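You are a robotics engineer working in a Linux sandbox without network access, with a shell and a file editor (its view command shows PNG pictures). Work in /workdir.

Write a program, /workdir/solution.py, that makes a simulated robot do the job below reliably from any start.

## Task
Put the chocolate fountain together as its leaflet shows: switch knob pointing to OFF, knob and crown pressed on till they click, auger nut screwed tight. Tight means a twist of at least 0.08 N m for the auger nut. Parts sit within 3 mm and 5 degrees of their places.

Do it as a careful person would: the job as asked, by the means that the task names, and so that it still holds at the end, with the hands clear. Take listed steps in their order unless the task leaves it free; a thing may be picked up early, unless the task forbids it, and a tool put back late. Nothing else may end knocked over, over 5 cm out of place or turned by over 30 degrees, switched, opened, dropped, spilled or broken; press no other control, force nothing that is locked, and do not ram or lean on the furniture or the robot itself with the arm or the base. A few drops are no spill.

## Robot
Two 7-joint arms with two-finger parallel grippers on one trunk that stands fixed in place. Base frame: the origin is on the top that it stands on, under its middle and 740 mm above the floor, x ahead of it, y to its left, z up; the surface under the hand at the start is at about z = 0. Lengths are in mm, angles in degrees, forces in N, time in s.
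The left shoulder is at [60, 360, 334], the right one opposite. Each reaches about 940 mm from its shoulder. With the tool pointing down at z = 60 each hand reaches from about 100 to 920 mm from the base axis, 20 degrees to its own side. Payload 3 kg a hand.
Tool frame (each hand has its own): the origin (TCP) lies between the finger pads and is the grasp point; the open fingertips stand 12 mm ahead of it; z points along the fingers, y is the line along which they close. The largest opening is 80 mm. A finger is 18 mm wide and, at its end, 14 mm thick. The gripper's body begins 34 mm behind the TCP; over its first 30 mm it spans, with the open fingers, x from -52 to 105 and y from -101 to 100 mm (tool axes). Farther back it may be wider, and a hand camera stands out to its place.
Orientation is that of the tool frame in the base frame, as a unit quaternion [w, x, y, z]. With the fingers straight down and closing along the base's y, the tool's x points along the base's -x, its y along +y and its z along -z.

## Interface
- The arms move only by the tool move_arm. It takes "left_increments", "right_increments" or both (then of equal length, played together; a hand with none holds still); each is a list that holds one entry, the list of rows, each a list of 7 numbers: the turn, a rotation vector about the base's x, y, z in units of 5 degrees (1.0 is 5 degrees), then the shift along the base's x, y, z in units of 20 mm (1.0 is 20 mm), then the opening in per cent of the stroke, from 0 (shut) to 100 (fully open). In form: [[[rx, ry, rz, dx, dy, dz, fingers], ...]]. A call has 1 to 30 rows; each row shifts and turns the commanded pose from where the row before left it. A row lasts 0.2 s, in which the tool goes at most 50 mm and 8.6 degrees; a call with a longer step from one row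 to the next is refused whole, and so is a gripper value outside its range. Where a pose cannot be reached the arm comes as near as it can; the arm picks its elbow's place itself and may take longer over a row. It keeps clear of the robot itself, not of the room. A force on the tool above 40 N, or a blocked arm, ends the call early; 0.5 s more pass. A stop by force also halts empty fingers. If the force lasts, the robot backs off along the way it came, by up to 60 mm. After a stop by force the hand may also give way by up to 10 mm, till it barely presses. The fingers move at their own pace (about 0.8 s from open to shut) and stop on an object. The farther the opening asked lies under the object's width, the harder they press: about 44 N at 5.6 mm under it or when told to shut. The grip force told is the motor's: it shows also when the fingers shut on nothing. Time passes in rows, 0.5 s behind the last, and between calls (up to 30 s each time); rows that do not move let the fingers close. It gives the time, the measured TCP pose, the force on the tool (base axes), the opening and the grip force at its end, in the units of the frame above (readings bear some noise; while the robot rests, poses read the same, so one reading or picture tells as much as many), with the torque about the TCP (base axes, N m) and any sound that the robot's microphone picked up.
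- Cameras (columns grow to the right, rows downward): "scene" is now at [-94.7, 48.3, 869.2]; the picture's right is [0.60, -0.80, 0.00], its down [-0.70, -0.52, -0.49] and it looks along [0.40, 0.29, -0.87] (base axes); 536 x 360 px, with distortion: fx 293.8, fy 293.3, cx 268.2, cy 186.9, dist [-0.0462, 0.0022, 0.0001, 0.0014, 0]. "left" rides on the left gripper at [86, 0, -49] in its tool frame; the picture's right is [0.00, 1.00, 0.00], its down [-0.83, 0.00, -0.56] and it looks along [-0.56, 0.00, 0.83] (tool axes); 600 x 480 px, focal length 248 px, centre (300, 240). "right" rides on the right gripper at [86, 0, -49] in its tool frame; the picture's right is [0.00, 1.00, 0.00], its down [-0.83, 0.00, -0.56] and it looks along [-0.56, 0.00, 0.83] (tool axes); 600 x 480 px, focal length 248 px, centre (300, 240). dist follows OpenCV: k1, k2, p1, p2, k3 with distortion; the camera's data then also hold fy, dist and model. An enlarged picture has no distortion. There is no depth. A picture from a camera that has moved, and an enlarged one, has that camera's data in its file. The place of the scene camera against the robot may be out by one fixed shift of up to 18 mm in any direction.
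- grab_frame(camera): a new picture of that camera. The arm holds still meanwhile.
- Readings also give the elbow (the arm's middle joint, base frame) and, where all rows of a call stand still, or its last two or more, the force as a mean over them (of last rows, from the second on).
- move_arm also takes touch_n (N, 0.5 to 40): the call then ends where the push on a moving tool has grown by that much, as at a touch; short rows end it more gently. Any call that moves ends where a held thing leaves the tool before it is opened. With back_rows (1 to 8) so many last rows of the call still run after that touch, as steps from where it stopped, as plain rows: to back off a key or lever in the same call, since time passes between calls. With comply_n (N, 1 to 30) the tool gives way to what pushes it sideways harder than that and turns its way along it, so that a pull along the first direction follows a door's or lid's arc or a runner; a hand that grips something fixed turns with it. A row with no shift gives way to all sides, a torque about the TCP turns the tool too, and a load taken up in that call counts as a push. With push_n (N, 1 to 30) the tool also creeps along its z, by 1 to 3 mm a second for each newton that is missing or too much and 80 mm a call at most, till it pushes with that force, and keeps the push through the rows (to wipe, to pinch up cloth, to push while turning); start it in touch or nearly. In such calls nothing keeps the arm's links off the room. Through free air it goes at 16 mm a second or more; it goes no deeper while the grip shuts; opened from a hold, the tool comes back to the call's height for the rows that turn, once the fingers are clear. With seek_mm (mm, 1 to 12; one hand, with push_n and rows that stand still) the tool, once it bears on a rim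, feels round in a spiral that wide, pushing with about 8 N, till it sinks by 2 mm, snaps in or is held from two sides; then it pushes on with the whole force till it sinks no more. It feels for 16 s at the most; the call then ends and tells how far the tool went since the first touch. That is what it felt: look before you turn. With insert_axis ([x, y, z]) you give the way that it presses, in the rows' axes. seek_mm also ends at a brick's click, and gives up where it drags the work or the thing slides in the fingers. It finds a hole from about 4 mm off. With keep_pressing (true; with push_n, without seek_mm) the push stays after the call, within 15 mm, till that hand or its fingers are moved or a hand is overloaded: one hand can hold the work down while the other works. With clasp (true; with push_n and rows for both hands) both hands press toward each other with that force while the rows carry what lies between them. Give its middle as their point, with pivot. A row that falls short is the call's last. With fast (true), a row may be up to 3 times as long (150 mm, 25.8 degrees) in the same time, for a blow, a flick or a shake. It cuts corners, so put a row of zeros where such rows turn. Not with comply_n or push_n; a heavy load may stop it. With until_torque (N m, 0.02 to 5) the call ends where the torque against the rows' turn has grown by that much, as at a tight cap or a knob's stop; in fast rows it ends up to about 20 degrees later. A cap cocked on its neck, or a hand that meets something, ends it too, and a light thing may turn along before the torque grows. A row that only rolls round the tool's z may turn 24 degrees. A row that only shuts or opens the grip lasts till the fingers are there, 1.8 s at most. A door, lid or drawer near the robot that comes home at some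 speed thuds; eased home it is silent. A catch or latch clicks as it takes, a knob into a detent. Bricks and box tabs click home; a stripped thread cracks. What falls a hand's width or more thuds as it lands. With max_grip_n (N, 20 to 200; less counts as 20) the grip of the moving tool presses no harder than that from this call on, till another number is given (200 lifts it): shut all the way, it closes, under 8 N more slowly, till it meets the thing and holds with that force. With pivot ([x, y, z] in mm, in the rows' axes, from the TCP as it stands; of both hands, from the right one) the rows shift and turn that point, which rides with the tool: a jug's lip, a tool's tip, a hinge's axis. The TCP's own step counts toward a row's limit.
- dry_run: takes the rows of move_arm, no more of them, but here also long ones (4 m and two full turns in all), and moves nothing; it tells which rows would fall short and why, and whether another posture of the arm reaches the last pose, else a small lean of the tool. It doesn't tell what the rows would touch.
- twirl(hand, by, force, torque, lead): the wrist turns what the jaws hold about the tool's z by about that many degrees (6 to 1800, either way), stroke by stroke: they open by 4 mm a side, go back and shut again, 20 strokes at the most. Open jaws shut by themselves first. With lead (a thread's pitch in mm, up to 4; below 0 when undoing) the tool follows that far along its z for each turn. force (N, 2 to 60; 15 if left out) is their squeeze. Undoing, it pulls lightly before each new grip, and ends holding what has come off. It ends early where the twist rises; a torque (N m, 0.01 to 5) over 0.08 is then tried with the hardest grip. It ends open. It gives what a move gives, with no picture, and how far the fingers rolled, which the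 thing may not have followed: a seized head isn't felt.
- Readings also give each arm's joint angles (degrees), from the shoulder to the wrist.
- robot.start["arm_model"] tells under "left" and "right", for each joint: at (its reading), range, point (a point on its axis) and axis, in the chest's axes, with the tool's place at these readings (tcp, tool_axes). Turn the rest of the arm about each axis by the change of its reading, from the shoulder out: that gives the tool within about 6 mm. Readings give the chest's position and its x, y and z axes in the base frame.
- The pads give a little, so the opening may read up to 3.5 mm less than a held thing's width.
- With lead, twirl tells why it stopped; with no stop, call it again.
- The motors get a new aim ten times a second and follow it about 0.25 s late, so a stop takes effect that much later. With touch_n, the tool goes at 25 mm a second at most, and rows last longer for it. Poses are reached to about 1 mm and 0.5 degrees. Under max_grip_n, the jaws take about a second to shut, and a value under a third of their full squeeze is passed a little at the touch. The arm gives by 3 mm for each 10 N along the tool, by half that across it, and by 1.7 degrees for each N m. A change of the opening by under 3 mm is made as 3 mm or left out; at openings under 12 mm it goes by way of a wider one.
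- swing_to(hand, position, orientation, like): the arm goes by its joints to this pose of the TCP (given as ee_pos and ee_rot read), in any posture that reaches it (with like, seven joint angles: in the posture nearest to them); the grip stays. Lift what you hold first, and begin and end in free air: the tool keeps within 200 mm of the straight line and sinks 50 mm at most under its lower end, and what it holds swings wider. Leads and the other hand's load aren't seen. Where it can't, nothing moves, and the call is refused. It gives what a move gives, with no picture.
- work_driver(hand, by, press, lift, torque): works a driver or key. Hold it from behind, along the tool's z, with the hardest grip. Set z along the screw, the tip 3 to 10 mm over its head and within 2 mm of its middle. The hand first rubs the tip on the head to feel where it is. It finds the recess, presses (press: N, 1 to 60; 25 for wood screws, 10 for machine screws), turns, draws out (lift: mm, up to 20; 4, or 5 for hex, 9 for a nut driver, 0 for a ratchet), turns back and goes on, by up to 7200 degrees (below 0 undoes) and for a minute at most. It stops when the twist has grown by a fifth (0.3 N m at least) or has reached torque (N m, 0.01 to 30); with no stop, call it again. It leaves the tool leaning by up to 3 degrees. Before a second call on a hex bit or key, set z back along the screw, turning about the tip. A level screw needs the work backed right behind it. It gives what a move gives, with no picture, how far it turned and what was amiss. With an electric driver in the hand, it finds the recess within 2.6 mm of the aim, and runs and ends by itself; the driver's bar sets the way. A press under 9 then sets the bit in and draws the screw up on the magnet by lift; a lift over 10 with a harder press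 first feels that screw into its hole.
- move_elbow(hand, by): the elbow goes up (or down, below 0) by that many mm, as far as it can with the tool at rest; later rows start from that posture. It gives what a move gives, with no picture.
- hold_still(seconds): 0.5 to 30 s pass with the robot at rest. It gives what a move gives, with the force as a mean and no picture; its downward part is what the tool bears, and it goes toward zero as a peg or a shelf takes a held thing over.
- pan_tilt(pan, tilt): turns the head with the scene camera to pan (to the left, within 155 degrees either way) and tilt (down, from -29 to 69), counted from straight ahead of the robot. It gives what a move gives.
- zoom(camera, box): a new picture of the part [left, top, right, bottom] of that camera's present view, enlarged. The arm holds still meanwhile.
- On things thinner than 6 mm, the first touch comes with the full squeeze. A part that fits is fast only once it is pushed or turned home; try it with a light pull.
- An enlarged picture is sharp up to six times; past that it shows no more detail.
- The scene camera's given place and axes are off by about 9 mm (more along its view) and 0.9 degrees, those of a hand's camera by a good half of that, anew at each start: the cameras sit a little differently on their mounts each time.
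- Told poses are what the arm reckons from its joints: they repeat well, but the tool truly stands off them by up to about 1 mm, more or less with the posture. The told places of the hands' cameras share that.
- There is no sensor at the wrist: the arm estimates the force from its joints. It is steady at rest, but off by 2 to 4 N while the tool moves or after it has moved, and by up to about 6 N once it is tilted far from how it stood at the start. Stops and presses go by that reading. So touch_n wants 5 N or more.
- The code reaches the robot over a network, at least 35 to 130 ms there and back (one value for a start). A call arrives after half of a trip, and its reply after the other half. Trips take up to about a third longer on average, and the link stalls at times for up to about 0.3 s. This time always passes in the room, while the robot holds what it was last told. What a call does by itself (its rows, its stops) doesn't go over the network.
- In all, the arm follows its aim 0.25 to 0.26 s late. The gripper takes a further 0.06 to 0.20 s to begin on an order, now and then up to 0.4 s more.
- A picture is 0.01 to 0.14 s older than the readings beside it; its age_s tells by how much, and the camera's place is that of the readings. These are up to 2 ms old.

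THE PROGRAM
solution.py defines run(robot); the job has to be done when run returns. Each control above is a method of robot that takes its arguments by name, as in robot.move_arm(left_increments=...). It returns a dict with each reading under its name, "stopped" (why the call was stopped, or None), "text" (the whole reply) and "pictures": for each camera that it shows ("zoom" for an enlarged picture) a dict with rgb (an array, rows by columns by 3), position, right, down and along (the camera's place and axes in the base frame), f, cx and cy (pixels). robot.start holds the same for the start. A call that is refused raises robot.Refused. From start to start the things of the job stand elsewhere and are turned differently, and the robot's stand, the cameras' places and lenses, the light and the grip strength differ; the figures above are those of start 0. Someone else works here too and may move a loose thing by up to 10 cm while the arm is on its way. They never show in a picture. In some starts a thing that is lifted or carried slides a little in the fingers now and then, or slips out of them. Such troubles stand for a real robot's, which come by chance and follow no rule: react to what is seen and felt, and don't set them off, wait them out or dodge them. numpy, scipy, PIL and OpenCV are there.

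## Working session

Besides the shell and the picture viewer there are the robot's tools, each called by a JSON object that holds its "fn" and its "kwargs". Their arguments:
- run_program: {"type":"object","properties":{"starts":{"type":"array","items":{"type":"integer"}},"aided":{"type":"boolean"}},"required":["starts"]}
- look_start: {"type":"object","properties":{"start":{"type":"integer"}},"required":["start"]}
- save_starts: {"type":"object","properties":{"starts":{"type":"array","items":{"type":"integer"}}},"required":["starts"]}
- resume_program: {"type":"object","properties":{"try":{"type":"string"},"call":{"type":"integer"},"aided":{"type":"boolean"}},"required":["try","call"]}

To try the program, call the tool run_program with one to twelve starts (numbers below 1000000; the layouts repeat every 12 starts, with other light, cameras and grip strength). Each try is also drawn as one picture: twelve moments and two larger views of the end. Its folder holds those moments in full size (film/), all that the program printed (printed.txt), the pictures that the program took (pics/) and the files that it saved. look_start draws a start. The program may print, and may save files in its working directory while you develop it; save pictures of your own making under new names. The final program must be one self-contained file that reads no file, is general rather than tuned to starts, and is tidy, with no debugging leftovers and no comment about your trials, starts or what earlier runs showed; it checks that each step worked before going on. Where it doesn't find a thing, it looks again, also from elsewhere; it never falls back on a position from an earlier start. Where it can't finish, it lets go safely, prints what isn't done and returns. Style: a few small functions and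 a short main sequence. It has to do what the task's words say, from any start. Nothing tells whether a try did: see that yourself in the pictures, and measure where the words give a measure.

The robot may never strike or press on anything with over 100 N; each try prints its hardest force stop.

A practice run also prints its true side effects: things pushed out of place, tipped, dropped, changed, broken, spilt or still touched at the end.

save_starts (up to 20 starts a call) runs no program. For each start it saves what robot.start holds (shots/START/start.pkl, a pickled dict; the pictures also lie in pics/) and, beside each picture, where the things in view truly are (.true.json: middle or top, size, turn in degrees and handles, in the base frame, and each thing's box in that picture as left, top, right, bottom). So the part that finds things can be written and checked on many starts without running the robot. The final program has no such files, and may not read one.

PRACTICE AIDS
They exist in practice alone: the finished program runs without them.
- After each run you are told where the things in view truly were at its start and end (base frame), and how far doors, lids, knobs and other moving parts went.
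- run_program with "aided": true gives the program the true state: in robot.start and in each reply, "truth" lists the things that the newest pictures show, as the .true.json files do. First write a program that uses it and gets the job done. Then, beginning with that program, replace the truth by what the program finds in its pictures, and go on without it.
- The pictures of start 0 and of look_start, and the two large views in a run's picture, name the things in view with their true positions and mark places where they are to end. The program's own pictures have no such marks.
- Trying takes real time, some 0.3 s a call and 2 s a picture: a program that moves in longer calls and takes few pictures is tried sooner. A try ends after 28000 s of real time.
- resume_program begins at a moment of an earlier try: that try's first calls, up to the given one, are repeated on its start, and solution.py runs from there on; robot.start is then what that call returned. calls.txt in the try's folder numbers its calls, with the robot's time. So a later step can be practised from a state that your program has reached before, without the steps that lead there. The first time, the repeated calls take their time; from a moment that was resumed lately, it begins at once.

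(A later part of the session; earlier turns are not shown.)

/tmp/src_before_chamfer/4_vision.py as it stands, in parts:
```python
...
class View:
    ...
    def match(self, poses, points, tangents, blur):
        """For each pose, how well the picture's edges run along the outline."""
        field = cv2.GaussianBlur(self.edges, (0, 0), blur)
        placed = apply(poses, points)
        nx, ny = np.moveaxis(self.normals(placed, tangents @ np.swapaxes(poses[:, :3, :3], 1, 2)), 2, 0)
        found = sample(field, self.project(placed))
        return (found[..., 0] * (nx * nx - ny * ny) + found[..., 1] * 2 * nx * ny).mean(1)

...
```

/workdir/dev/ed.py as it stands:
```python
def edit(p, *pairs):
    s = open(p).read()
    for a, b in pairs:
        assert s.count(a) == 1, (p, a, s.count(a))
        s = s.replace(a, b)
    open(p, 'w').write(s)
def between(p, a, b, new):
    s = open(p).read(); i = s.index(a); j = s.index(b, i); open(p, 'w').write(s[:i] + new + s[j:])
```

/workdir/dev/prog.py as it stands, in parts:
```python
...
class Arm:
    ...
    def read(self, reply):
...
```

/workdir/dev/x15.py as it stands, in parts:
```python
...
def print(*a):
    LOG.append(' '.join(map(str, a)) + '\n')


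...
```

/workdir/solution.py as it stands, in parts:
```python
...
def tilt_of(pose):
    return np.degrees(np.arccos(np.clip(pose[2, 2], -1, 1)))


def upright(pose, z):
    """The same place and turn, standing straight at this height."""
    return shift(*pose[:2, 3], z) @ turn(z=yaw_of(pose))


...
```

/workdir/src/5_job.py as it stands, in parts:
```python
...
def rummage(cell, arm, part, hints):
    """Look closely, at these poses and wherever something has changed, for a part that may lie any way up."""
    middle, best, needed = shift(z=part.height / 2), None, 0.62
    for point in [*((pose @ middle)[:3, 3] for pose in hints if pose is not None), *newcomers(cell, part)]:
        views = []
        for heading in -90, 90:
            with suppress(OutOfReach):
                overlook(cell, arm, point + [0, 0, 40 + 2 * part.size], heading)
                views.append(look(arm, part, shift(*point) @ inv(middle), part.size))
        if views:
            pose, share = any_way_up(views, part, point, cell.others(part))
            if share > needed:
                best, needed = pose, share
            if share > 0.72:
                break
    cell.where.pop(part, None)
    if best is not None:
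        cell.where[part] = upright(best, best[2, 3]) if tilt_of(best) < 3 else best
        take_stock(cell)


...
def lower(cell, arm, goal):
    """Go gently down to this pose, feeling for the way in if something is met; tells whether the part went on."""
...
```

{"fn": "resume_program", "kwargs": {"try": "069_start58215", "call": 381, "aided": true}}

```text
start 58215: the program ran to its end; ended at 749 s after 26 calls; force stops 0; side effects: none; picture: runs/074_start58215/film.png
truly, at the start (base frame, mm): fountain base middle [357.0, 477.0, 40.0], turned -96.0 degrees; steel basin middle [385.0, 690.0, 22.0], turned -65.0 degrees; auger middle [174.0, 642.0, 79.0], turned -59.0 degrees; tower middle [133.0, 739.0, 65.0], turned -3.0 degrees; large tier middle [400.0, 310.0, 13.0], turned -90.0 degrees; medium tier middle [215.0, 317.0, 13.0], turned -82.0 degrees; small tier middle [310.0, 195.0, 12.0], turned -90.0 degrees; switch knob middle [100.0, 240.0, 9.0], turned 0.0 degrees; crown middle [439.0, 185.0, 9.0], turned -76.0 degrees; auger nut middle [189.0, 508.0, 12.0], turned -119.0 degrees; pump leaflet middle [589.0, 140.0, 133.0], turned -90.0 degrees; prize wheel leaflet middle [675.0, -187.0, 133.0], turned 0.0 degrees; thumb nut middle [309.0, -76.0, 123.0], turned -90.0 degrees; drying stand middle [174.0, 642.0, 12.0], turned -79.0 degrees; thumb nut middle [265.0, 1.0, 123.0], turned -90.0 degrees; clamp ring middle [265.0, -39.0, 116.0], turned -90.0 degrees
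truly, at the end (base frame, mm): fountain base middle [354.0, 477.0, 40.0], turned -92.0 degrees; steel basin middle [382.0, 477.0, 74.0], turned -92.0 degrees; auger middle [382.0, 476.0, 133.0], turned -94.0 degrees; tower middle [390.0, 476.0, 120.0], turned -92.0 degrees; large tier middle [382.0, 477.0, 108.0], turned -88.0 degrees; medium tier middle [382.0, 476.0, 135.0], turned -83.0 degrees; small tier middle [381.0, 476.0, 159.0], turned -34.0 degrees; switch knob middle [280.0, 480.0, 35.0], turned -92.0 degrees; crown middle [382.0, 476.0, 185.0], turned -53.0 degrees; auger nut middle [382.0, 476.0, 203.0], turned -173.0 degrees; thumb nut middle [309.0, -76.0, 123.0], turned -90.0 degrees; drying stand middle [174.0, 642.0, 12.0], turned -79.0 degrees; thumb nut middle [221.0, -76.0, 123.0], turned -90.0 degrees; clamp ring middle [265.0, -39.0, 116.0], turned -90.0 degrees; pump housing middle [265.0, -67.0, 97.0], turned -90.0 degrees; lock cap middle [265.0, -50.0, 94.0], turned -90.0 degrees
held [ 0.    0.   23.59]
[411] t=573.5 move_arm stopped=None z=[383.5, 473.9, 223.7] F=[1.6, -2.3, 4.9] gap=21.4 {'the left tool went since the first touch': [-2.0, -0.6, 0.0]}
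went on False held [ 0.    0.   22.89] [384.1 474.  223.8]
TRUE auger [382.0, 476.0, 133.0] [66.0, 200.0] yaw -96.0 tilt 0
TRUE auger nut [383.0, 474.0, 219.0] [206.0, 231.0] yaw 169.0 tilt 1
[415] t=578.2 fit#0 auger nut HELD at [381.74 473.33 206.84] yaw -48.2 tilt 0.4 moved [-0.42 -1.27 -4.08] [-1.14 -0.38  3.08] share 0.95 (0.1s)
[415] t=578.2 fit#1 auger nut HELD at [381.71 473.3  206.88] yaw -51.3 tilt 0.5 moved [-0.45 -1.3  -4.04] [-1.1  -0.23  0.  ] share 0.93 (0.0s)
[418] t=580.4 fit#2 auger at [380.73 475.5   66.  ] yaw -96.0 tilt 0.0 moved [-2.41  2.    0.  ] [0. 0. 0.] share 0.81 (0.1s)
[420] t=582.2 fit#3 auger nut HELD at [379.38 475.88 212.1 ] yaw -42.2 tilt 0.1 moved [-0.02 -0.01  0.03] [ 0.18 -0.09 -6.42] share 0.93 (0.0s)
[420] t=582.2 fit#4 auger nut HELD at [379.4  475.95 212.02] yaw -35.7 tilt 0.3 moved [ 0.    0.05 -0.04] [ 0.03 -0.02  0.  ] share 0.93 (0.0s)
   align auger nut [0.52, 0.52, 0.47, 0.34]
   fed auger nut [-0.64 -0.4   7.18] [-0.1 -2.2 -0.9]
True
[426] t=589.9 move_arm stopped=stopped in row 5 (left hand): TOUCH z=[380.8, 476.8, 224.0] F=[0.6, -3.8, -0.2] gap=21.4 {}
[427] t=652.6 twirl stopped=None z=[380.5, 477.0, 222.7] F=[-0.1, 0.6, -0.2] gap=34.4 {'fingers rolled': 1180.0, 'strokes': 7}
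[428] t=713.8 twirl stopped=None z=[380.9, 475.5, 220.8] F=[2.0, -2.6, 0.1] gap=34.0 {'fingers rolled': 900.0, 'strokes': 6}
[429] t=738.4 twirl stopped=the twist at the wrist rose to the torque asked for z=[381.1, 475.6, 221.8] F=[-1.0, -3.2, -0.3] gap=34.0 {'fingers rolled': 118.0, 'strokes': 3}
[432] t=740.9 fit#5 auger nut at [380.17 476.08 191.26] yaw 150.4 tilt 0.0 moved [-0.55  0.58  0.26] [0. 0. 0.] share 0.87 (0.0s)
TRUE auger nut [382.0, 476.0, 203.0] [191.0, 215.0] yaw -173.0 tilt 0
```

```bash
cd /workdir && cp -r src dev/src_074 && python3 - <<'E'
import glob,re,numpy as np
rows=[];nruns=0;nchecks=0
for f in sorted(glob.glob('runs/0[4-7][0-9]_*/log.txt')):
    k=int(f[5:8])
    if k<49 or k in(62,63,64,65): continue
    L=open(f).read().splitlines()
    if not any('nut_done' in l for l in L) or any('inject' in l.lower() for l in L): continue
    nruns+=1
    H={}
    seq=[]
    for l in L:
        m=re.match(r'\[(\d+)\] t=([\d.]+) fit#\d+ (.*) HELD at .* moved \[(.*?)\] \[(.*?)\] share ([\d.]+)',l)
        if m: H.setdefault(int(m[1]),[]).append((m[3],float(m[2]),np.array(m[4].split(),float),np.array(m[5].split(),float),float(m[6])))
    prev=None
    for n,v in H.items():
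        if len(v)!=2: prev=None; continue
        b=v[1] if v[1][4]>v[0][4]+0.04 else v[0]
        second=prev is not None and prev[0]==b[0] and b[1]-prev[1]<25
        nchecks+=1
        per=b[0] in('switch knob','basin','auger','tower')
        if np.linalg.norm(b[2])>(1.2 if second else 3) or np.linalg.norm(b[3][:2])>4 or per and abs(b[3][2])>4:
            rows.append((f[5:-8],b[0],'2nd' if second else '1st',b[2].round(1),b[3].round(0),b[4]))
        prev=b
print(nruns,nchecks,len(rows))
for r in rows:
    if r[2]=='2nd': print(*r)
print(sum(r[2]=='1st' for r in rows))
E
grep -l BLOCKED runs/0[56]*/log.txt | wc -l; grep -h BLOCKED runs/05*/log.txt runs/06[016]*/log.txt | cut -c1-100
```

```text
58 1062 46
050_start100 small tier 2nd [ 0.5 -0.8 -5.3] [-1. -1.  3.] 0.94
050_start100 auger nut 2nd [-0.7 -0.6 -3.2] [-2. -2.  2.] 0.88
050_start101 auger 2nd [-0.  -0.2  1.2] [0. 0. 5.] 0.73
050_start101 small tier 2nd [-0.1 -0.1 -1.5] [0. 0. 2.] 0.97
050_start102 large tier 2nd [ 0.2 -0.5 -6. ] [-0.  0.  1.] 0.93
050_start93 auger 2nd [-1.3  0.9  1.1] [0. 1. 2.] 0.81
050_start93 auger 2nd [-1.  -1.7 -3.4] [-1.  0. -2.] 0.79
050_start93 auger 2nd [-1.9  0.4  0.9] [0. 1. 1.] 0.74
050_start94 medium tier 2nd [ 0.  -0.3 -5.2] [-0. -0. -3.] 0.96
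050_start95 switch knob 2nd [ 0.1  0.  -0.8] [ 0. -1. 17.] 0.98
050_start96 medium tier 2nd [-1.   1.8 -3.8] [2. 1. 1.] 0.93
050_start97 basin 2nd [ 0.1 -0.1 -6.4] [-0. -0. -2.] 0.96
050_start97 crown 2nd [ 5.3  1.5 -2.5] [ 0. -0.  7.] 0.99
050_start98 basin 2nd [-0.1  0.  -4.7] [0. 0. 1.] 0.94
051_start105 basin 2nd [ 0.   0.1 -4. ] [ 0.  0. -1.] 0.92
051_start111 large tier 2nd [-0.1 -0.1 -1.4] [ 0.  0. -2.] 0.91
060_start139 basin 2nd [ 0.1  0.1 -4.6] [-0.  0. -4.] 0.97
060_start141 small tier 2nd [ 0.3  0.2 -2.8] [-0.  0. -1.] 0.93
060_start141 auger nut 2nd [-0.4  0.6 -0.8] [ 3.  3. -1.] 0.9
060_start142 switch knob 2nd [ 0.2 -0.  -1.2] [  0.  -1. -14.] 0.97
060_start144 large tier 2nd [ 0.4  0.1 -1.3] [ 0. -1.  1.] 0.87
060_start146 basin 2nd [ 0.2 -0.  -5.8] [-0. -0.  0.] 0.91
060_start147 switch knob 2nd [-0.2 -0.2 -0.4] [-1. -1. 10.] 0.96
060_start147 basin 2nd [-0.  -0.  -4.9] [0. 0. 1.] 0.98
060_start147 auger 2nd [-0.   1.2 -5.1] [ 1. -0.  3.] 0.83
060_start148 auger nut 2nd [ 0.5 -0.9 -6.3] [-3.  2.  3.] 0.94
061_start151 switch knob 2nd [ 0.2 -0.2 -0.8] [ -0.  -1. -16.] 0.95
061_start151 auger 2nd [ 0.1  0.1 -3.8] [-0.  0. -1.] 0.87
061_start152 switch knob 2nd [ 0.   0.1 -0.6] [ 0. -1. 18.] 0.98
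061_start152 basin 2nd [ 0.   0.1 -3.9] [-0.  0.  0.] 0.93
061_start154 switch knob 2nd [-0.9  0.1 -1.1] [ 0. -0. 18.] 0.98
061_start154 small tier 2nd [ 0.6  0.1 -4.5] [ 0. -1. -1.] 0.94
061_start158 switch knob 2nd [-0.  -0.1 -0.2] [ -0.  -1. -18.] 0.96
061_start158 basin 2nd [ 0.3  0.2 -5.6] [ 0. -0.  1.] 0.95
061_start158 crown 2nd [-0.1 -0.  -1.6] [-0.  0. -2.] 0.98
061_start159 auger 2nd [-0.8  0.6 -1.7] [0. 0. 4.] 0.85
066_start173 large tier 2nd [-0.1  0.3 -3.6] [ 0.  1. -1.] 0.94
066_start177 switch knob 2nd [-0.5  0.  -1.4] [  1.  -4. -10.] 0.97
070_start58215 switch knob 2nd [-0.1 -0.1 -0.2] [  0.  -1. -17.] 0.97
070_start58215 auger 2nd [ 0.6  0.5 -1.2] [ 0. -0.  2.] 0.89
070_start58215 large tier 2nd [-0.1  0.1 -2.9] [-0.  1. -1.] 0.94
070_start58215 medium tier 2nd [ 0.4  0.1 -3.6] [ 0. -1.  1.] 0.96
4
2
Trouble: BLOCKED auger [-1.04 -1.07 26.57] [ 0.9 -0.4 -0.5]
Trouble: BLOCKED auger [-0.66 -0.77 26.75] [-1.2 -0.5  0.8]
Trouble: BLOCKED auger [-1.04 -0.41 27.21] [ 1.   0.2 -0.1]
```

```bash
cd /workdir && PYTHONPATH=dev python3 - <<'E'
from ed import *
edit('src/5_job.py',
('upright(best, best[2, 3]) if tilt_of(best) < 3 else best', 'upright(best, best[2, 3]) if tilt_of(best) < max(3, 90 / part.size) else best'))
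E
dev/build.sh && awk 'length>120' solution.py | wc -l && diff dev/solution_069.py solution.py; cp solution.py dev/solution_075.py; rm -rf dev/src_075; cp -r src dev/src_075
```

```text
1529 solution.py
0
933c933
<         cell.where[part] = upright(best, best[2, 3]) if tilt_of(best) < 3 else best
---
>         cell.where[part] = upright(best, best[2, 3]) if tilt_of(best) < max(3, 90 / part.size) else best
1340,1341c1340,1347
< def lower(arm, goal):
<     """Go gently down to this pose, feeling for the way in if something is met; tells whether it got there."""
---
> def lower(cell, arm, goal):
>     """Go gently down to this pose, feeling for the way in if something is met; tells whether the part went on."""
>     def way_left():
>         return (arm.pose - lowest(cell, arm.part, arm.held))[2, 3] - arm.part.snug
> 
>     def went_on():
>         return arm.clicked or way_left() < 3
> 
1343c1349,1352
<     if arm.pose[2, 3] > goal[2, 3]:
---
>     if not went_on():
>         with suppress(Stuck):
>             check_hold(arm)         # it may only have slid in the fingers
>     if not went_on():
1346,1347c1355,1362
<         arm.move(shift(*(arm.pose - goal)[:2, 3], -2) @ goal, speed=14, touch_n=12)
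<     return arm.pose[2, 3] < goal[2, 3]
---
>         arm.move(shift(z=min(0, 1 - way_left())) @ arm.aim, speed=14, touch_n=12)
>     return went_on()
> 
> 
> def lift_off(arm, z):
>     """Raise the hand straight to this height; the nut is turned back first, as its thread may have caught."""
>     free = arm.aim @ arm.held @ turn(z=45 * (arm.part is NUT)) @ inv(arm.held)
>     arm.move(free, shift(z=z - free[2, 3]) @ free, speed=30)
1363,1364c1378,1379
<     if not (went_on := lower(arm, shift(z=part.snug) @ goal)):
<         arm.move(above, speed=30)
---
>     if not (went_on := lower(cell, arm, shift(z=part.snug) @ goal)):
>         lift_off(arm, above[2, 3])
```

{"fn": "run_program", "kwargs": {"starts": [3000,3013,3026,3039,3052,3065,3078,3091,3104,3117,3130,3143], "aided": false}}

```text
start 3000: the program ran to its end; ended at 668 s after 391 calls; force stops 0; side effects: none; picture: runs/075_start3000/film.png
truly, at the start (base frame, mm): fountain base middle [335.0, 466.0, 40.0], turned -92.0 degrees; steel basin middle [385.0, 690.0, 22.0], turned -65.0 degrees; auger middle [199.0, 650.0, 79.0], turned -86.0 degrees; tower middle [236.0, 808.0, 65.0], turned -31.0 degrees; large tier middle [400.0, 310.0, 13.0], turned -90.0 degrees; medium tier middle [217.0, 311.0, 13.0], turned -100.0 degrees; small tier middle [310.0, 195.0, 12.0], turned -90.0 degrees; switch knob middle [110.0, 253.0, 9.0], turned -20.0 degrees; crown middle [402.0, 175.0, 9.0], turned -70.0 degrees; auger nut middle [176.0, 554.0, 12.0], turned -99.0 degrees; pump leaflet middle [589.0, 140.0, 133.0], turned -90.0 degrees; thumb nut middle [309.0, -76.0, 123.0], turned -90.0 degrees; prize wheel leaflet middle [675.0, -187.0, 133.0], turned 0.0 degrees; thumb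 nut middle [265.0, 1.0, 123.0], turned -90.0 degrees; clamp ring middle [265.0, -39.0, 116.0], turned -90.0 degrees; pump housing middle [265.0, -67.0, 97.0], turned -90.0 degrees
truly, at the end (base frame, mm): fountain base middle [335.0, 466.0, 40.0], turned -92.0 degrees; steel basin middle [362.0, 466.0, 74.0], turned -91.0 degrees; auger middle [362.0, 466.0, 133.0], turned 176.0 degrees; tower middle [370.0, 466.0, 120.0], turned -91.0 degrees; large tier middle [362.0, 466.0, 108.0], turned -30.0 degrees; medium tier middle [362.0, 466.0, 135.0], turned -42.0 degrees; small tier middle [362.0, 466.0, 159.0], turned -32.0 degrees; switch knob middle [260.0, 469.0, 35.0], turned -92.0 degrees; crown middle [362.0, 466.0, 185.0], turned -10.0 degrees; auger nut middle [362.0, 466.0, 203.0], turned -134.0 degrees; thumb nut middle [309.0, -76.0, 123.0], turned -90.0 degrees; drying stand middle [199.0, 650.0, 12.0], turned -106.0 degrees; thumb nut middle [221.0, -76.0, 123.0], turned -90.0 degrees; clamp ring middle [265.0, -39.0, 116.0], turned -90.0 degrees; pump housing middle [265.0, -67.0, 97.0], turned -90.0 degrees; lock cap middle [265.0, -50.0, 94.0], turned -90.0 degrees

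start 3013: the program ran to its end; ended at 663 s after 394 calls; force stops 0; side effects: none; picture: runs/075_start3013/film.png
truly, at the start (base frame, mm): fountain base middle [345.0, 480.0, 40.0], turned -94.0 degrees; steel basin middle [385.0, 690.0, 22.0], turned -65.0 degrees; auger middle [223.0, 688.0, 79.0], turned -52.0 degrees; tower middle [121.0, 655.0, 65.0], turned -57.0 degrees; large tier middle [400.0, 310.0, 13.0], turned -90.0 degrees; medium tier middle [269.0, 330.0, 13.0], turned -95.0 degrees; small tier middle [310.0, 195.0, 12.0], turned -90.0 degrees; switch knob middle [170.0, 248.0, 9.0], turned 8.0 degrees; crown middle [416.0, 200.0, 9.0], turned -81.0 degrees; auger nut middle [185.0, 471.0, 12.0], turned -77.0 degrees; pump leaflet middle [589.0, 140.0, 133.0], turned -90.0 degrees; prize wheel leaflet middle [675.0, -187.0, 133.0], turned 0.0 degrees; thumb nut middle [309.0, -76.0, 123.0], turned -90.0 degrees; thumb nut middle [265.0, 1.0, 123.0], turned -90.0 degrees; clamp ring middle [265.0, -39.0, 116.0], turned -90.0 degrees; pump housing middle [265.0, -67.0, 97.0], turned -90.0 degrees
truly, at the end (base frame, mm): fountain base middle [345.0, 480.0, 40.0], turned -93.0 degrees; steel basin middle [372.0, 479.0, 74.0], turned -93.0 degrees; auger middle [372.0, 479.0, 133.0], turned -95.0 degrees; tower middle [380.0, 479.0, 120.0], turned -93.0 degrees; large tier middle [372.0, 479.0, 108.0], turned -31.0 degrees; medium tier middle [373.0, 479.0, 135.0], turned -34.0 degrees; small tier middle [372.0, 480.0, 159.0], turned -32.0 degrees; switch knob middle [270.0, 485.0, 35.0], turned -93.0 degrees; crown middle [372.0, 479.0, 185.0], turned -29.0 degrees; auger nut middle [372.0, 479.0, 203.0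], turned -141.0 degrees; thumb nut middle [309.0, -76.0, 123.0], turned -90.0 degrees; drying stand middle [223.0, 688.0, 12.0], turned -72.0 degrees; thumb nut middle [221.0, -76.0, 123.0], turned -90.0 degrees; clamp ring middle [265.0, -39.0, 116.0], turned -90.0 degrees; pump housing middle [265.0, -67.0, 97.0], turned -90.0 degrees; lock cap middle [265.0, -50.0, 94.0], turned -90.0 degrees

start 3026: the program ran to its end; ended at 682 s after 396 calls; force stops 0; side effects: none; picture: runs/075_start3026/film.png
truly, at the start (base frame, mm): fountain base middle [357.0, 466.0, 40.0], turned -89.0 degrees; steel basin middle [385.0, 690.0, 22.0], turned -65.0 degrees; auger middle [219.0, 636.0, 79.0], turned -93.0 degrees; tower middle [367.0, 831.0, 65.0], turned -39.0 degrees; large tier middle [400.0, 310.0, 13.0], turned -90.0 degrees; medium tier middle [208.0, 315.0, 13.0], turned -103.0 degrees; small tier middle [310.0, 195.0, 12.0], turned -90.0 degrees; switch knob middle [208.0, 216.0, 9.0], turned -46.0 degrees; crown middle [449.0, 160.0, 9.0], turned -75.0 degrees; pump leaflet middle [589.0, 140.0, 133.0], turned -90.0 degrees; fountain leaflet middle [589.0, 570.0, 133.0], turned -90.0 degrees; thumb nut middle [309.0, -76.0, 123.0], turned -90.0 degrees; thumb nut middle [265.0, 1.0, 123.0], turned -90.0 degrees; clamp ring middle [265.0, -39.0, 116.0], turned -90.0 degrees; pump housing middle [265.0, -67.0, 97.0], turned -90.0 degrees; thumb nut middle [221.0, -76.0, 123.0], turned -90.0 degrees
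truly, at the end (base frame, mm): fountain base middle [357.0, 466.0, 40.0], turned -89.0 degrees; steel basin middle [384.0, 466.0, 74.0], turned 152.0 degrees; auger middle [384.0, 466.0, 133.0], turned -94.0 degrees; tower middle [392.0, 466.0, 120.0], turned -88.0 degrees; large tier middle [384.0, 466.0, 108.0], turned -88.0 degrees; medium tier middle [384.0, 465.0, 135.0], turned -104.0 degrees; small tier middle [384.0, 465.0, 159.0], turned -63.0 degrees; switch knob middle [282.0, 465.0, 35.0], turned -89.0 degrees; crown middle [384.0, 466.0, 185.0], turned -72.0 degrees; auger nut middle [384.0, 466.0, 203.0], turned 169.0 degrees; thumb nut middle [309.0, -76.0, 123.0], turned -90.0 degrees; drying stand middle [219.0, 636.0, 12.0], turned -113.0 degrees; thumb nut middle [221.0, -76.0, 123.0], turned -90.0 degrees; clamp ring middle [265.0, -39.0, 116.0], turned -90.0 degrees; pump housing middle [265.0, -67.0, 97.0], turned -90.0 degrees; lock cap middle [265.0, -50.0, 94.0], turned -90.0 degrees

start 3039: the program ran to its end; ended at 752 s after 454 calls; force stops 0; side effects: none; picture: runs/075_start3039/film.png
truly, at the start (base frame, mm): fountain base middle [357.0, 477.0, 40.0], turned -96.0 degrees; steel basin middle [385.0, 690.0, 22.0], turned -65.0 degrees; auger middle [174.0, 642.0, 79.0], turned -59.0 degrees; tower middle [133.0, 739.0, 65.0], turned -3.0 degrees; large tier middle [400.0, 310.0, 13.0], turned -90.0 degrees; medium tier middle [215.0, 317.0, 13.0], turned -82.0 degrees; small tier middle [310.0, 195.0, 12.0], turned -90.0 degrees; switch knob middle [100.0, 240.0, 9.0], turned 0.0 degrees; crown middle [439.0, 185.0, 9.0], turned -76.0 degrees; auger nut middle [189.0, 508.0, 12.0], turned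 -119.0 degrees; pump leaflet middle [589.0, 140.0, 133.0], turned -90.0 degrees; prize wheel leaflet middle [675.0, -187.0, 133.0], turned 0.0 degrees; thumb nut middle [309.0, -76.0, 123.0], turned -90.0 degrees; thumb nut middle [265.0, 1.0, 123.0], turned -90.0 degrees; clamp ring middle [265.0, -39.0, 116.0], turned -90.0 degrees; pump housing middle [265.0, -67.0, 97.0], turned -90.0 degrees
truly, at the end (base frame, mm): fountain base middle [357.0, 477.0, 40.0], turned -96.0 degrees; steel basin middle [384.0, 474.0, 74.0], turned -96.0 degrees; auger middle [385.0, 474.0, 133.0], turned -101.0 degrees; tower middle [392.0, 473.0, 120.0], turned -96.0 degrees; large tier middle [383.0, 474.0, 108.0], turned -93.0 degrees; medium tier middle [383.0, 475.0, 135.0], turned -55.0 degrees; small tier middle [383.0, 475.0, 159.0], turned -34.0 degrees; switch knob middle [283.0, 485.0, 35.0], turned -96.0 degrees; crown middle [384.0, 474.0, 185.0], turned -57.0 degrees; auger nut middle [385.0, 474.0, 203.0], turned -154.0 degrees; thumb nut middle [309.0, -76.0, 123.0], turned -90.0 degrees; drying stand middle [174.0, 642.0, 12.0], turned -79.0 degrees; thumb nut middle [221.0, -76.0, 123.0], turned -90.0 degrees; clamp ring middle [265.0, -39.0, 116.0], turned -90.0 degrees; pump housing middle [265.0, -67.0, 97.0], turned -90.0 degrees; lock cap middle [265.0, -50.0, 94.0], turned -90.0 degrees
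Trouble: the switch knob slipped out of the fingers.

start 3052: the program ran to its end; ended at 685 s after 392 calls; force stops 0; side effects: none; picture: runs/075_start3052/film.png
truly, at the start (base frame, mm): fountain base middle [351.0, 479.0, 40.0], turned -96.0 degrees; steel basin middle [385.0, 690.0, 22.0], turned -65.0 degrees; auger middle [233.0, 641.0, 79.0], turned -64.0 degrees; tower middle [140.0, 680.0, 65.0], turned -16.0 degrees; large tier middle [400.0, 310.0, 13.0], turned -90.0 degrees; medium tier middle [263.0, 315.0, 13.0], turned -80.0 degrees; small tier middle [310.0, 195.0, 12.0], turned -90.0 degrees; switch knob middle [168.0, 284.0, 9.0], turned -39.0 degrees; crown middle [446.0, 157.0, 9.0], turned -67.0 degrees; auger nut middle [194.0, 560.0, 12.0], turned -106.0 degrees; pump leaflet middle [589.0, 140.0, 133.0], turned -90.0 degrees; thumb nut middle [309.0, -76.0, 123.0], turned -90.0 degrees; thumb nut middle [265.0, 1.0, 123.0], turned -90.0 degrees; prize wheel leaflet middle [675.0, -187.0, 133.0], turned 0.0 degrees; clamp ring middle [265.0, -39.0, 116.0], turned -90.0 degrees; drying stand middle [233.0, 641.0, 12.0], turned -84.0 degrees
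truly, at the end (base frame, mm): fountain base middle [351.0, 479.0, 40.0], turned -96.0 degrees; steel basin middle [379.0, 476.0, 74.0], turned -96.0 degrees; auger middle [378.0, 476.0, 133.0], turned -97.0 degrees; tower middle [387.0, 475.0, 120.0], turned -96.0 degrees; large tier middle [379.0, 476.0, 108.0], turned -90.0 degrees; medium tier middle [379.0, 475.0, 135.0], turned 4.0 degrees; small tier middle [379.0, 475.0, 159.0], turned -37.0 degrees; switch knob middle [277.0, 486.0, 35.0], turned -96.0 degrees; crown middle [379.0, 475.0, 185.0], turned -45.0 degrees; auger nut middle [378.0, 476.0, 203.0], turned -139.0 degrees; thumb nut middle [309.0, -76.0, 123.0], turned -90.0 degrees; drying stand middle [233.0, 641.0, 12.0], turned -84.0 degrees; thumb nut middle [221.0, -76.0, 123.0], turned -90.0 degrees; clamp ring middle [265.0, -39.0, 116.0], turned -90.0 degrees; pump housing middle [265.0, -67.0, 97.0], turned -90.0 degrees; lock cap middle [265.0, -50.0, 94.0], turned -90.0 degrees

start 3065: the program ran to its end; ended at 830 s after 451 calls; force stops 0; side effects: none; picture: runs/075_start3065/film.png
truly, at the start (base frame, mm): fountain base middle [355.0, 470.0, 40.0], turned -87.0 degrees; steel basin middle [385.0, 690.0, 22.0], turned -65.0 degrees; auger middle [192.0, 629.0, 79.0], turned -78.0 degrees; tower middle [314.0, 837.0, 65.0], turned -57.0 degrees; large tier middle [400.0, 310.0, 13.0], turned -90.0 degrees; medium tier middle [258.0, 305.0, 13.0], turned -85.0 degrees; small tier middle [310.0, 195.0, 12.0], turned -90.0 degrees; switch knob middle [133.0, 256.0, 9.0], turned -13.0 degrees; crown middle [391.0, 209.0, 9.0], turned -82.0 degrees; auger nut middle [190.0, 501.0, 12.0], turned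 -107.0 degrees; pump leaflet middle [589.0, 140.0, 133.0], turned -90.0 degrees; thumb nut middle [309.0, -76.0, 123.0], turned -90.0 degrees; thumb nut middle [265.0, 1.0, 123.0], turned -90.0 degrees; drying stand middle [192.0, 629.0, 12.0], turned -98.0 degrees; clamp ring middle [265.0, -39.0, 116.0], turned -90.0 degrees; pump housing middle [265.0, -67.0, 97.0], turned -90.0 degrees
truly, at the end (base frame, mm): fountain base middle [355.0, 470.0, 40.0], turned -87.0 degrees; steel basin middle [382.0, 472.0, 74.0], turned -87.0 degrees; auger middle [382.0, 472.0, 133.0], turned -89.0 degrees; tower middle [390.0, 473.0, 120.0], turned -87.0 degrees; large tier middle [381.0, 473.0, 108.0], turned -90.0 degrees; medium tier middle [381.0, 473.0, 135.0], turned -20.0 degrees; small tier middle [382.0, 473.0, 159.0], turned -71.0 degrees; switch knob middle [280.0, 467.0, 35.0], turned -87.0 degrees; crown middle [382.0, 472.0, 185.0], turned -53.0 degrees; auger nut middle [382.0, 472.0, 203.0], turned -134.0 degrees; thumb nut middle [309.0, -76.0, 123.0], turned -90.0 degrees; thumb nut middle [221.0, -76.0, 123.0], turned -90.0 degrees; drying stand middle [192.0, 629.0, 12.0], turned -98.0 degrees; clamp ring middle [265.0, -39.0, 116.0], turned -90.0 degrees; pump housing middle [265.0, -67.0, 97.0], turned -90.0 degrees; coin trap middle [265.0, -50.0, 86.0], turned -90.0 degrees
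Trouble: the small tier slipped out of the fingers.
Trouble: the crown is not where it was expected.

start 3078: the program ran to its end; ended at 752 s after 426 calls; force stops 0; side effects: none; picture: runs/075_start3078/film.png
truly, at the start (base frame, mm): fountain base middle [354.0, 481.0, 40.0], turned -94.0 degrees; steel basin middle [385.0, 690.0, 22.0], turned -65.0 degrees; auger middle [217.0, 645.0, 79.0], turned -66.0 degrees; tower middle [156.0, 745.0, 65.0], turned -5.0 degrees; large tier middle [400.0, 310.0, 13.0], turned -90.0 degrees; medium tier middle [261.0, 298.0, 13.0], turned -89.0 degrees; small tier middle [310.0, 195.0, 12.0], turned -90.0 degrees; switch knob middle [140.0, 257.0, 9.0], turned -24.0 degrees; crown middle [408.0, 202.0, 9.0], turned -92.0 degrees; auger nut middle [171.0, 430.0, 12.0], turned -95.0 degrees; pump leaflet middle [589.0, 140.0, 133.0], turned -90.0 degrees; thumb nut middle [265.0, 1.0, 123.0], turned -90.0 degrees; thumb nut middle [309.0, -76.0, 123.0], turned -90.0 degrees; clamp ring middle [265.0, -39.0, 116.0], turned -90.0 degrees; pump housing middle [265.0, -67.0, 97.0], turned -90.0 degrees; thumb nut middle [221.0, -76.0, 123.0], turned -90.0 degrees
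truly, at the end (base frame, mm): fountain base middle [353.0, 481.0, 40.0], turned -94.0 degrees; steel basin middle [380.0, 479.0, 74.0], turned -93.0 degrees; auger middle [381.0, 479.0, 133.0], turned -95.0 degrees; tower middle [388.0, 478.0, 120.0], turned -93.0 degrees; large tier middle [380.0, 479.0, 108.0], turned -60.0 degrees; medium tier middle [380.0, 479.0, 135.0], turned -60.0 degrees; small tier middle [380.0, 479.0, 159.0], turned -33.0 degrees; switch knob middle [279.0, 485.0, 35.0], turned -94.0 degrees; crown middle [380.0, 479.0, 185.0], turned -68.0 degrees; auger nut middle [381.0, 479.0, 203.0], turned -128.0 degrees; thumb nut middle [309.0, -76.0, 123.0], turned -90.0 degrees; drying stand middle [217.0, 645.0, 12.0], turned -86.0 degrees; thumb nut middle [221.0, -76.0, 123.0], turned -90.0 degrees; clamp ring middle [265.0, -39.0, 116.0], turned -90.0 degrees; pump housing middle [265.0, -67.0, 97.0], turned -90.0 degrees; lock cap middle [265.0, -50.0, 94.0], turned -90.0 degrees

start 3091: the program ran to its end; ended at 719 s after 425 calls; force stops 0; side effects: none; picture: runs/075_start3091/film.png
truly, at the start (base frame, mm): fountain base middle [337.0, 490.0, 40.0], turned -90.0 degrees; steel basin middle [385.0, 690.0, 22.0], turned -65.0 degrees; large tier middle [386.0, 336.0, 13.0], turned -92.0 degrees; medium tier middle [195.0, 337.0, 13.0], turned -87.0 degrees; small tier middle [301.0, 214.0, 12.0], turned -96.0 degrees; switch knob middle [135.0, 210.0, 9.0], turned -33.0 degrees; crown middle [418.0, 232.0, 9.0], turned -108.0 degrees; pump leaflet middle [589.0, 140.0, 133.0], turned -90.0 degrees; thumb nut middle [309.0, -76.0, 123.0], turned -90.0 degrees; fountain leaflet middle [589.0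, 570.0, 133.0], turned -90.0 degrees; thumb nut middle [265.0, 1.0, 123.0], turned -90.0 degrees; prize wheel leaflet middle [675.0, -186.0, 133.0], turned 0.0 degrees; clamp ring middle [265.0, -39.0, 116.0], turned -90.0 degrees; pump housing middle [265.0, -67.0, 97.0], turned -90.0 degrees; thumb nut middle [221.0, -76.0, 123.0], turned -90.0 degrees; drying stand middle [220.0, 659.0, 12.0], turned -91.0 degrees
truly, at the end (base frame, mm): fountain base middle [338.0, 490.0, 40.0], turned -90.0 degrees; steel basin middle [365.0, 490.0, 74.0], turned -90.0 degrees; auger middle [365.0, 490.0, 133.0], turned -95.0 degrees; tower middle [373.0, 490.0, 120.0], turned -90.0 degrees; large tier middle [364.0, 490.0, 108.0], turned -87.0 degrees; medium tier middle [365.0, 490.0, 135.0], turned -61.0 degrees; small tier middle [365.0, 490.0, 159.0], turned -30.0 degrees; switch knob middle [263.0, 490.0, 35.0], turned -90.0 degrees; crown middle [365.0, 490.0, 185.0], turned -82.0 degrees; auger nut middle [365.0, 490.0, 203.0], turned -119.0 degrees; thumb nut middle [309.0, -76.0, 123.0], turned -90.0 degrees; drying stand middle [220.0, 659.0, 12.0], turned -91.0 degrees; thumb nut middle [221.0, -76.0, 123.0], turned -90.0 degrees; clamp ring middle [265.0, -39.0, 116.0], turned -90.0 degrees; pump housing middle [265.0, -67.0, 97.0], turned -90.0 degrees; coin trap middle [265.0, -50.0, 86.0], turned -90.0 degrees
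Trouble: the medium tier slipped out of the fingers.

start 3104: the program ran to its end; ended at 735 s after 420 calls; force stops 0; side effects: none; picture: runs/075_start3104/film.png
truly, at the start (base frame, mm): fountain base middle [316.0, 471.0, 40.0], turned -91.0 degrees; steel basin middle [385.0, 690.0, 22.0], turned -65.0 degrees; auger middle [180.0, 654.0, 79.0], turned -81.0 degrees; tower middle [202.0, 754.0, 65.0], turned -71.0 degrees; large tier middle [404.0, 312.0, 13.0], turned -94.0 degrees; medium tier middle [249.0, 327.0, 13.0], turned -90.0 degrees; small tier middle [310.0, 195.0, 12.0], turned -90.0 degrees; switch knob middle [125.0, 226.0, 9.0], turned -22.0 degrees; crown middle [392.0, 152.0, 9.0], turned -55.0 degrees; auger nut middle [204.0, 581.0, 12.0], turned -103.0 degrees; pump leaflet middle [589.0, 140.0, 133.0], turned -90.0 degrees; thumb nut middle [309.0, -76.0, 123.0], turned -90.0 degrees; thumb nut middle [265.0, 1.0, 123.0], turned -90.0 degrees; clamp ring middle [265.0, -39.0, 116.0], turned -90.0 degrees; pump housing middle [265.0, -67.0, 97.0], turned -90.0 degrees; prize wheel leaflet middle [675.0, -186.0, 133.0], turned 0.0 degrees
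truly, at the end (base frame, mm): fountain base middle [345.0, 482.0, 40.0], turned -89.0 degrees; steel basin middle [372.0, 482.0, 74.0], turned -89.0 degrees; auger middle [372.0, 482.0, 133.0], turned -94.0 degrees; tower middle [380.0, 482.0, 120.0], turned -89.0 degrees; large tier middle [372.0, 481.0, 108.0], turned -34.0 degrees; medium tier middle [372.0, 481.0, 135.0], turned -23.0 degrees; small tier middle [372.0, 481.0, 159.0], turned -30.0 degrees; switch knob middle [270.0, 481.0, 35.0], turned -89.0 degrees; crown middle [372.0, 482.0, 185.0], turned -17.0 degrees; auger nut middle [372.0, 482.0, 203.0], turned -175.0 degrees; thumb nut middle [309.0, -76.0, 123.0], turned -90.0 degrees; drying stand middle [180.0, 654.0, 12.0], turned -101.0 degrees; thumb nut middle [221.0, -76.0, 123.0], turned -90.0 degrees; clamp ring middle [265.0, -39.0, 116.0], turned -90.0 degrees; pump housing middle [265.0, -67.0, 97.0], turned -90.0 degrees; lock cap middle [265.0, -50.0, 94.0], turned -90.0 degrees

start 3117: the program ran to its end; ended at 684 s after 390 calls; force stops 0; side effects: none; picture: runs/075_start3117/film.png
truly, at the start (base frame, mm): fountain base middle [352.0, 480.0, 40.0], turned -91.0 degrees; steel basin middle [386.0, 692.0, 22.0], turned -68.0 degrees; auger middle [215.0, 649.0, 79.0], turned -76.0 degrees; tower middle [202.0, 794.0, 65.0], turned -52.0 degrees; large tier middle [400.0, 312.0, 13.0], turned -94.0 degrees; medium tier middle [232.0, 315.0, 13.0], turned -77.0 degrees; small tier middle [310.0, 195.0, 12.0], turned -90.0 degrees; switch knob middle [215.0, 218.0, 9.0], turned -48.0 degrees; crown middle [439.0, 192.0, 9.0], turned -95.0 degrees; pump leaflet middle [589.0, 140.0, 133.0],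 turned -90.0 degrees; thumb nut middle [309.0, -76.0, 123.0], turned -90.0 degrees; prize wheel leaflet middle [675.0, -187.0, 133.0], turned 0.0 degrees; thumb nut middle [265.0, 1.0, 123.0], turned -90.0 degrees; clamp ring middle [265.0, -39.0, 116.0], turned -90.0 degrees; pump housing middle [265.0, -67.0, 97.0], turned -90.0 degrees; fountain leaflet middle [589.0, 570.0, 133.0], turned -90.0 degrees
truly, at the end (base frame, mm): fountain base middle [352.0, 480.0, 40.0], turned -91.0 degrees; steel basin middle [379.0, 480.0, 74.0], turned -91.0 degrees; auger middle [379.0, 480.0, 133.0], turned -97.0 degrees; tower middle [387.0, 479.0, 120.0], turned -91.0 degrees; large tier middle [379.0, 480.0, 108.0], turned -96.0 degrees; medium tier middle [379.0, 479.0, 135.0], turned -20.0 degrees; small tier middle [378.0, 479.0, 159.0], turned -33.0 degrees; switch knob middle [277.0, 482.0, 35.0], turned -91.0 degrees; crown middle [379.0, 479.0, 185.0], turned -62.0 degrees; auger nut middle [379.0, 480.0, 203.0], turned -67.0 degrees; thumb nut middle [309.0, -76.0, 123.0], turned -90.0 degrees; drying stand middle [215.0, 649.0, 12.0], turned -96.0 degrees; thumb nut middle [221.0, -76.0, 123.0], turned -90.0 degrees; clamp ring middle [265.0, -39.0, 116.0], turned -90.0 degrees; pump housing middle [265.0, -67.0, 97.0], turned -90.0 degrees; lock cap middle [265.0, -50.0, 94.0], turned -90.0 degrees

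start 3130: the program ran to its end; ended at 777 s after 448 calls; force stops 0; side effects: none; picture: runs/075_start3130/film.png
truly, at the start (base frame, mm): fountain base middle [355.0, 476.0, 40.0], turned -85.0 degrees; steel basin middle [382.0, 703.0, 22.0], turned -72.0 degrees; large tier middle [400.0, 310.0, 13.0], turned -90.0 degrees; medium tier middle [234.0, 307.0, 13.0], turned -102.0 degrees; small tier middle [310.0, 195.0, 12.0], turned -90.0 degrees; switch knob middle [163.0, 190.0, 9.0], turned -35.0 degrees; crown middle [440.0, 188.0, 9.0], turned -73.0 degrees; pump leaflet middle [589.0, 140.0, 133.0], turned -90.0 degrees; fountain leaflet middle [589.0, 570.0, 133.0], turned -90.0 degrees; thumb nut middle [309.0, -76.0, 123.0], turned -90.0 degrees; thumb nut middle [265.0, 1.0, 123.0], turned -90.0 degrees; clamp ring middle [265.0, -39.0, 116.0], turned -90.0 degrees; prize wheel leaflet middle [675.0, -187.0, 133.0], turned 0.0 degrees; pump housing middle [265.0, -67.0, 97.0], turned -90.0 degrees; feeder leaflet middle [791.0, 320.0, 133.0], turned 90.0 degrees; thumb nut middle [221.0, -76.0, 123.0], turned -90.0 degrees
truly, at the end (base frame, mm): fountain base middle [355.0, 476.0, 40.0], turned -85.0 degrees; steel basin middle [382.0, 479.0, 74.0], turned -86.0 degrees; auger middle [383.0, 479.0, 133.0], turned -91.0 degrees; tower middle [391.0, 479.0, 120.0], turned -86.0 degrees; large tier middle [382.0, 479.0, 108.0], turned -110.0 degrees; medium tier middle [382.0, 478.0, 135.0], turned -41.0 degrees; small tier middle [383.0, 479.0, 159.0], turned 2.0 degrees; switch knob middle [281.0, 470.0, 35.0], turned -84.0 degrees; crown middle [383.0, 479.0, 185.0], turned -65.0 degrees; auger nut middle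 [383.0, 479.0, 203.0], turned -119.0 degrees; thumb nut middle [309.0, -76.0, 123.0], turned -90.0 degrees; thumb nut middle [221.0, -76.0, 123.0], turned -90.0 degrees; clamp ring middle [265.0, -39.0, 116.0], turned -90.0 degrees; pump housing middle [265.0, -67.0, 97.0], turned -90.0 degrees; drying stand middle [146.0, 596.0, 12.0], turned -66.0 degrees; coin trap middle [265.0, -50.0, 86.0], turned -90.0 degrees
Trouble: the switch knob slipped out of the fingers.
Trouble: the large tier slipped out of the fingers.

start 3143: the program ran to its end; ended at 1088 s after 579 calls; force stops 0; side effects: none; picture: runs/075_start3143/film.png
truly, at the start (base frame, mm): fountain base middle [355.0, 481.0, 40.0], turned -89.0 degrees; steel basin middle [385.0, 690.0, 22.0], turned -65.0 degrees; tower middle [221.0, 766.0, 65.0], turned -42.0 degrees; large tier middle [389.0, 316.0, 13.0], turned -85.0 degrees; medium tier middle [221.0, 333.0, 13.0], turned -98.0 degrees; small tier middle [310.0, 195.0, 12.0], turned -90.0 degrees; switch knob middle [231.0, 196.0, 9.0], turned 4.0 degrees; crown middle [403.0, 138.0, 9.0], turned -91.0 degrees; thumb nut middle [309.0, -76.0, 123.0], turned -90.0 degrees; pump leaflet middle [589.0, 140.0, 133.0], turned -90.0 degrees; thumb nut middle [265.0, 1.0, 123.0], turned -90.0 degrees; clamp ring middle [265.0, -39.0, 116.0], turned -90.0 degrees; pump housing middle [265.0, -67.0, 97.0], turned -90.0 degrees; coin trap middle [265.0, -50.0, 86.0], turned -90.0 degrees; fountain leaflet middle [589.0, 570.0, 133.0], turned -90.0 degrees; thumb nut middle [221.0, -76.0, 123.0], turned -90.0 degrees
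truly, at the end (base frame, mm): fountain base middle [355.0, 480.0, 40.0], turned -89.0 degrees; steel basin middle [383.0, 481.0, 74.0], turned -79.0 degrees; auger middle [383.0, 481.0, 133.0], turned -93.0 degrees; tower middle [381.0, 473.0, 120.0], turned 161.0 degrees; large tier middle [383.0, 482.0, 108.0], turned -130.0 degrees; medium tier middle [384.0, 481.0, 135.0], turned -77.0 degrees; small tier middle [384.0, 482.0, 159.0], turned -52.0 degrees; switch knob middle [281.0, 480.0, 35.0], turned -89.0 degrees; crown middle [383.0, 481.0, 185.0], turned -16.0 degrees; auger nut middle [383.0, 481.0, 203.0], turned 168.0 degrees; thumb nut middle [309.0, -76.0, 123.0], turned -90.0 degrees; thumb nut middle [221.0, -76.0, 123.0], turned -90.0 degrees; clamp ring middle [265.0, -39.0, 116.0], turned -90.0 degrees; drying stand middle [145.0, 620.0, 12.0], turned -63.0 degrees; pump housing middle [265.0, -67.0, 97.0], turned -90.0 degrees; lock cap middle [265.0, -50.0, 94.0], turned -90.0 degrees
Trouble: the tower slipped out of the fingers.
Trouble: the tower slipped out of the fingers.
Trouble: the tower slipped out of the fingers.
Trouble: the small tier slipped out of the fingers.
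```

```bash
cd /workdir && cmp solution.py dev/solution_075.py && echo same && wc -l solution.py && grep -nE "open\(|pickle|truth|imwrite|\.save\(|np\.load" solution.py; ls runs | tail -14; cat runs/075_start3143/printed.txt
```

```text
same
1529 solution.py
073_start58215
074_start58215
075_start3000
075_start3013
075_start3026
075_start3039
075_start3052
075_start3065
075_start3078
075_start3091
075_start3104
075_start3117
075_start3130
075_start3143
Trouble: the tower slipped out of the fingers.
Trouble: the tower slipped out of the fingers.
Trouble: the tower slipped out of the fingers.
Trouble: the small tier slipped out of the fingers.
```

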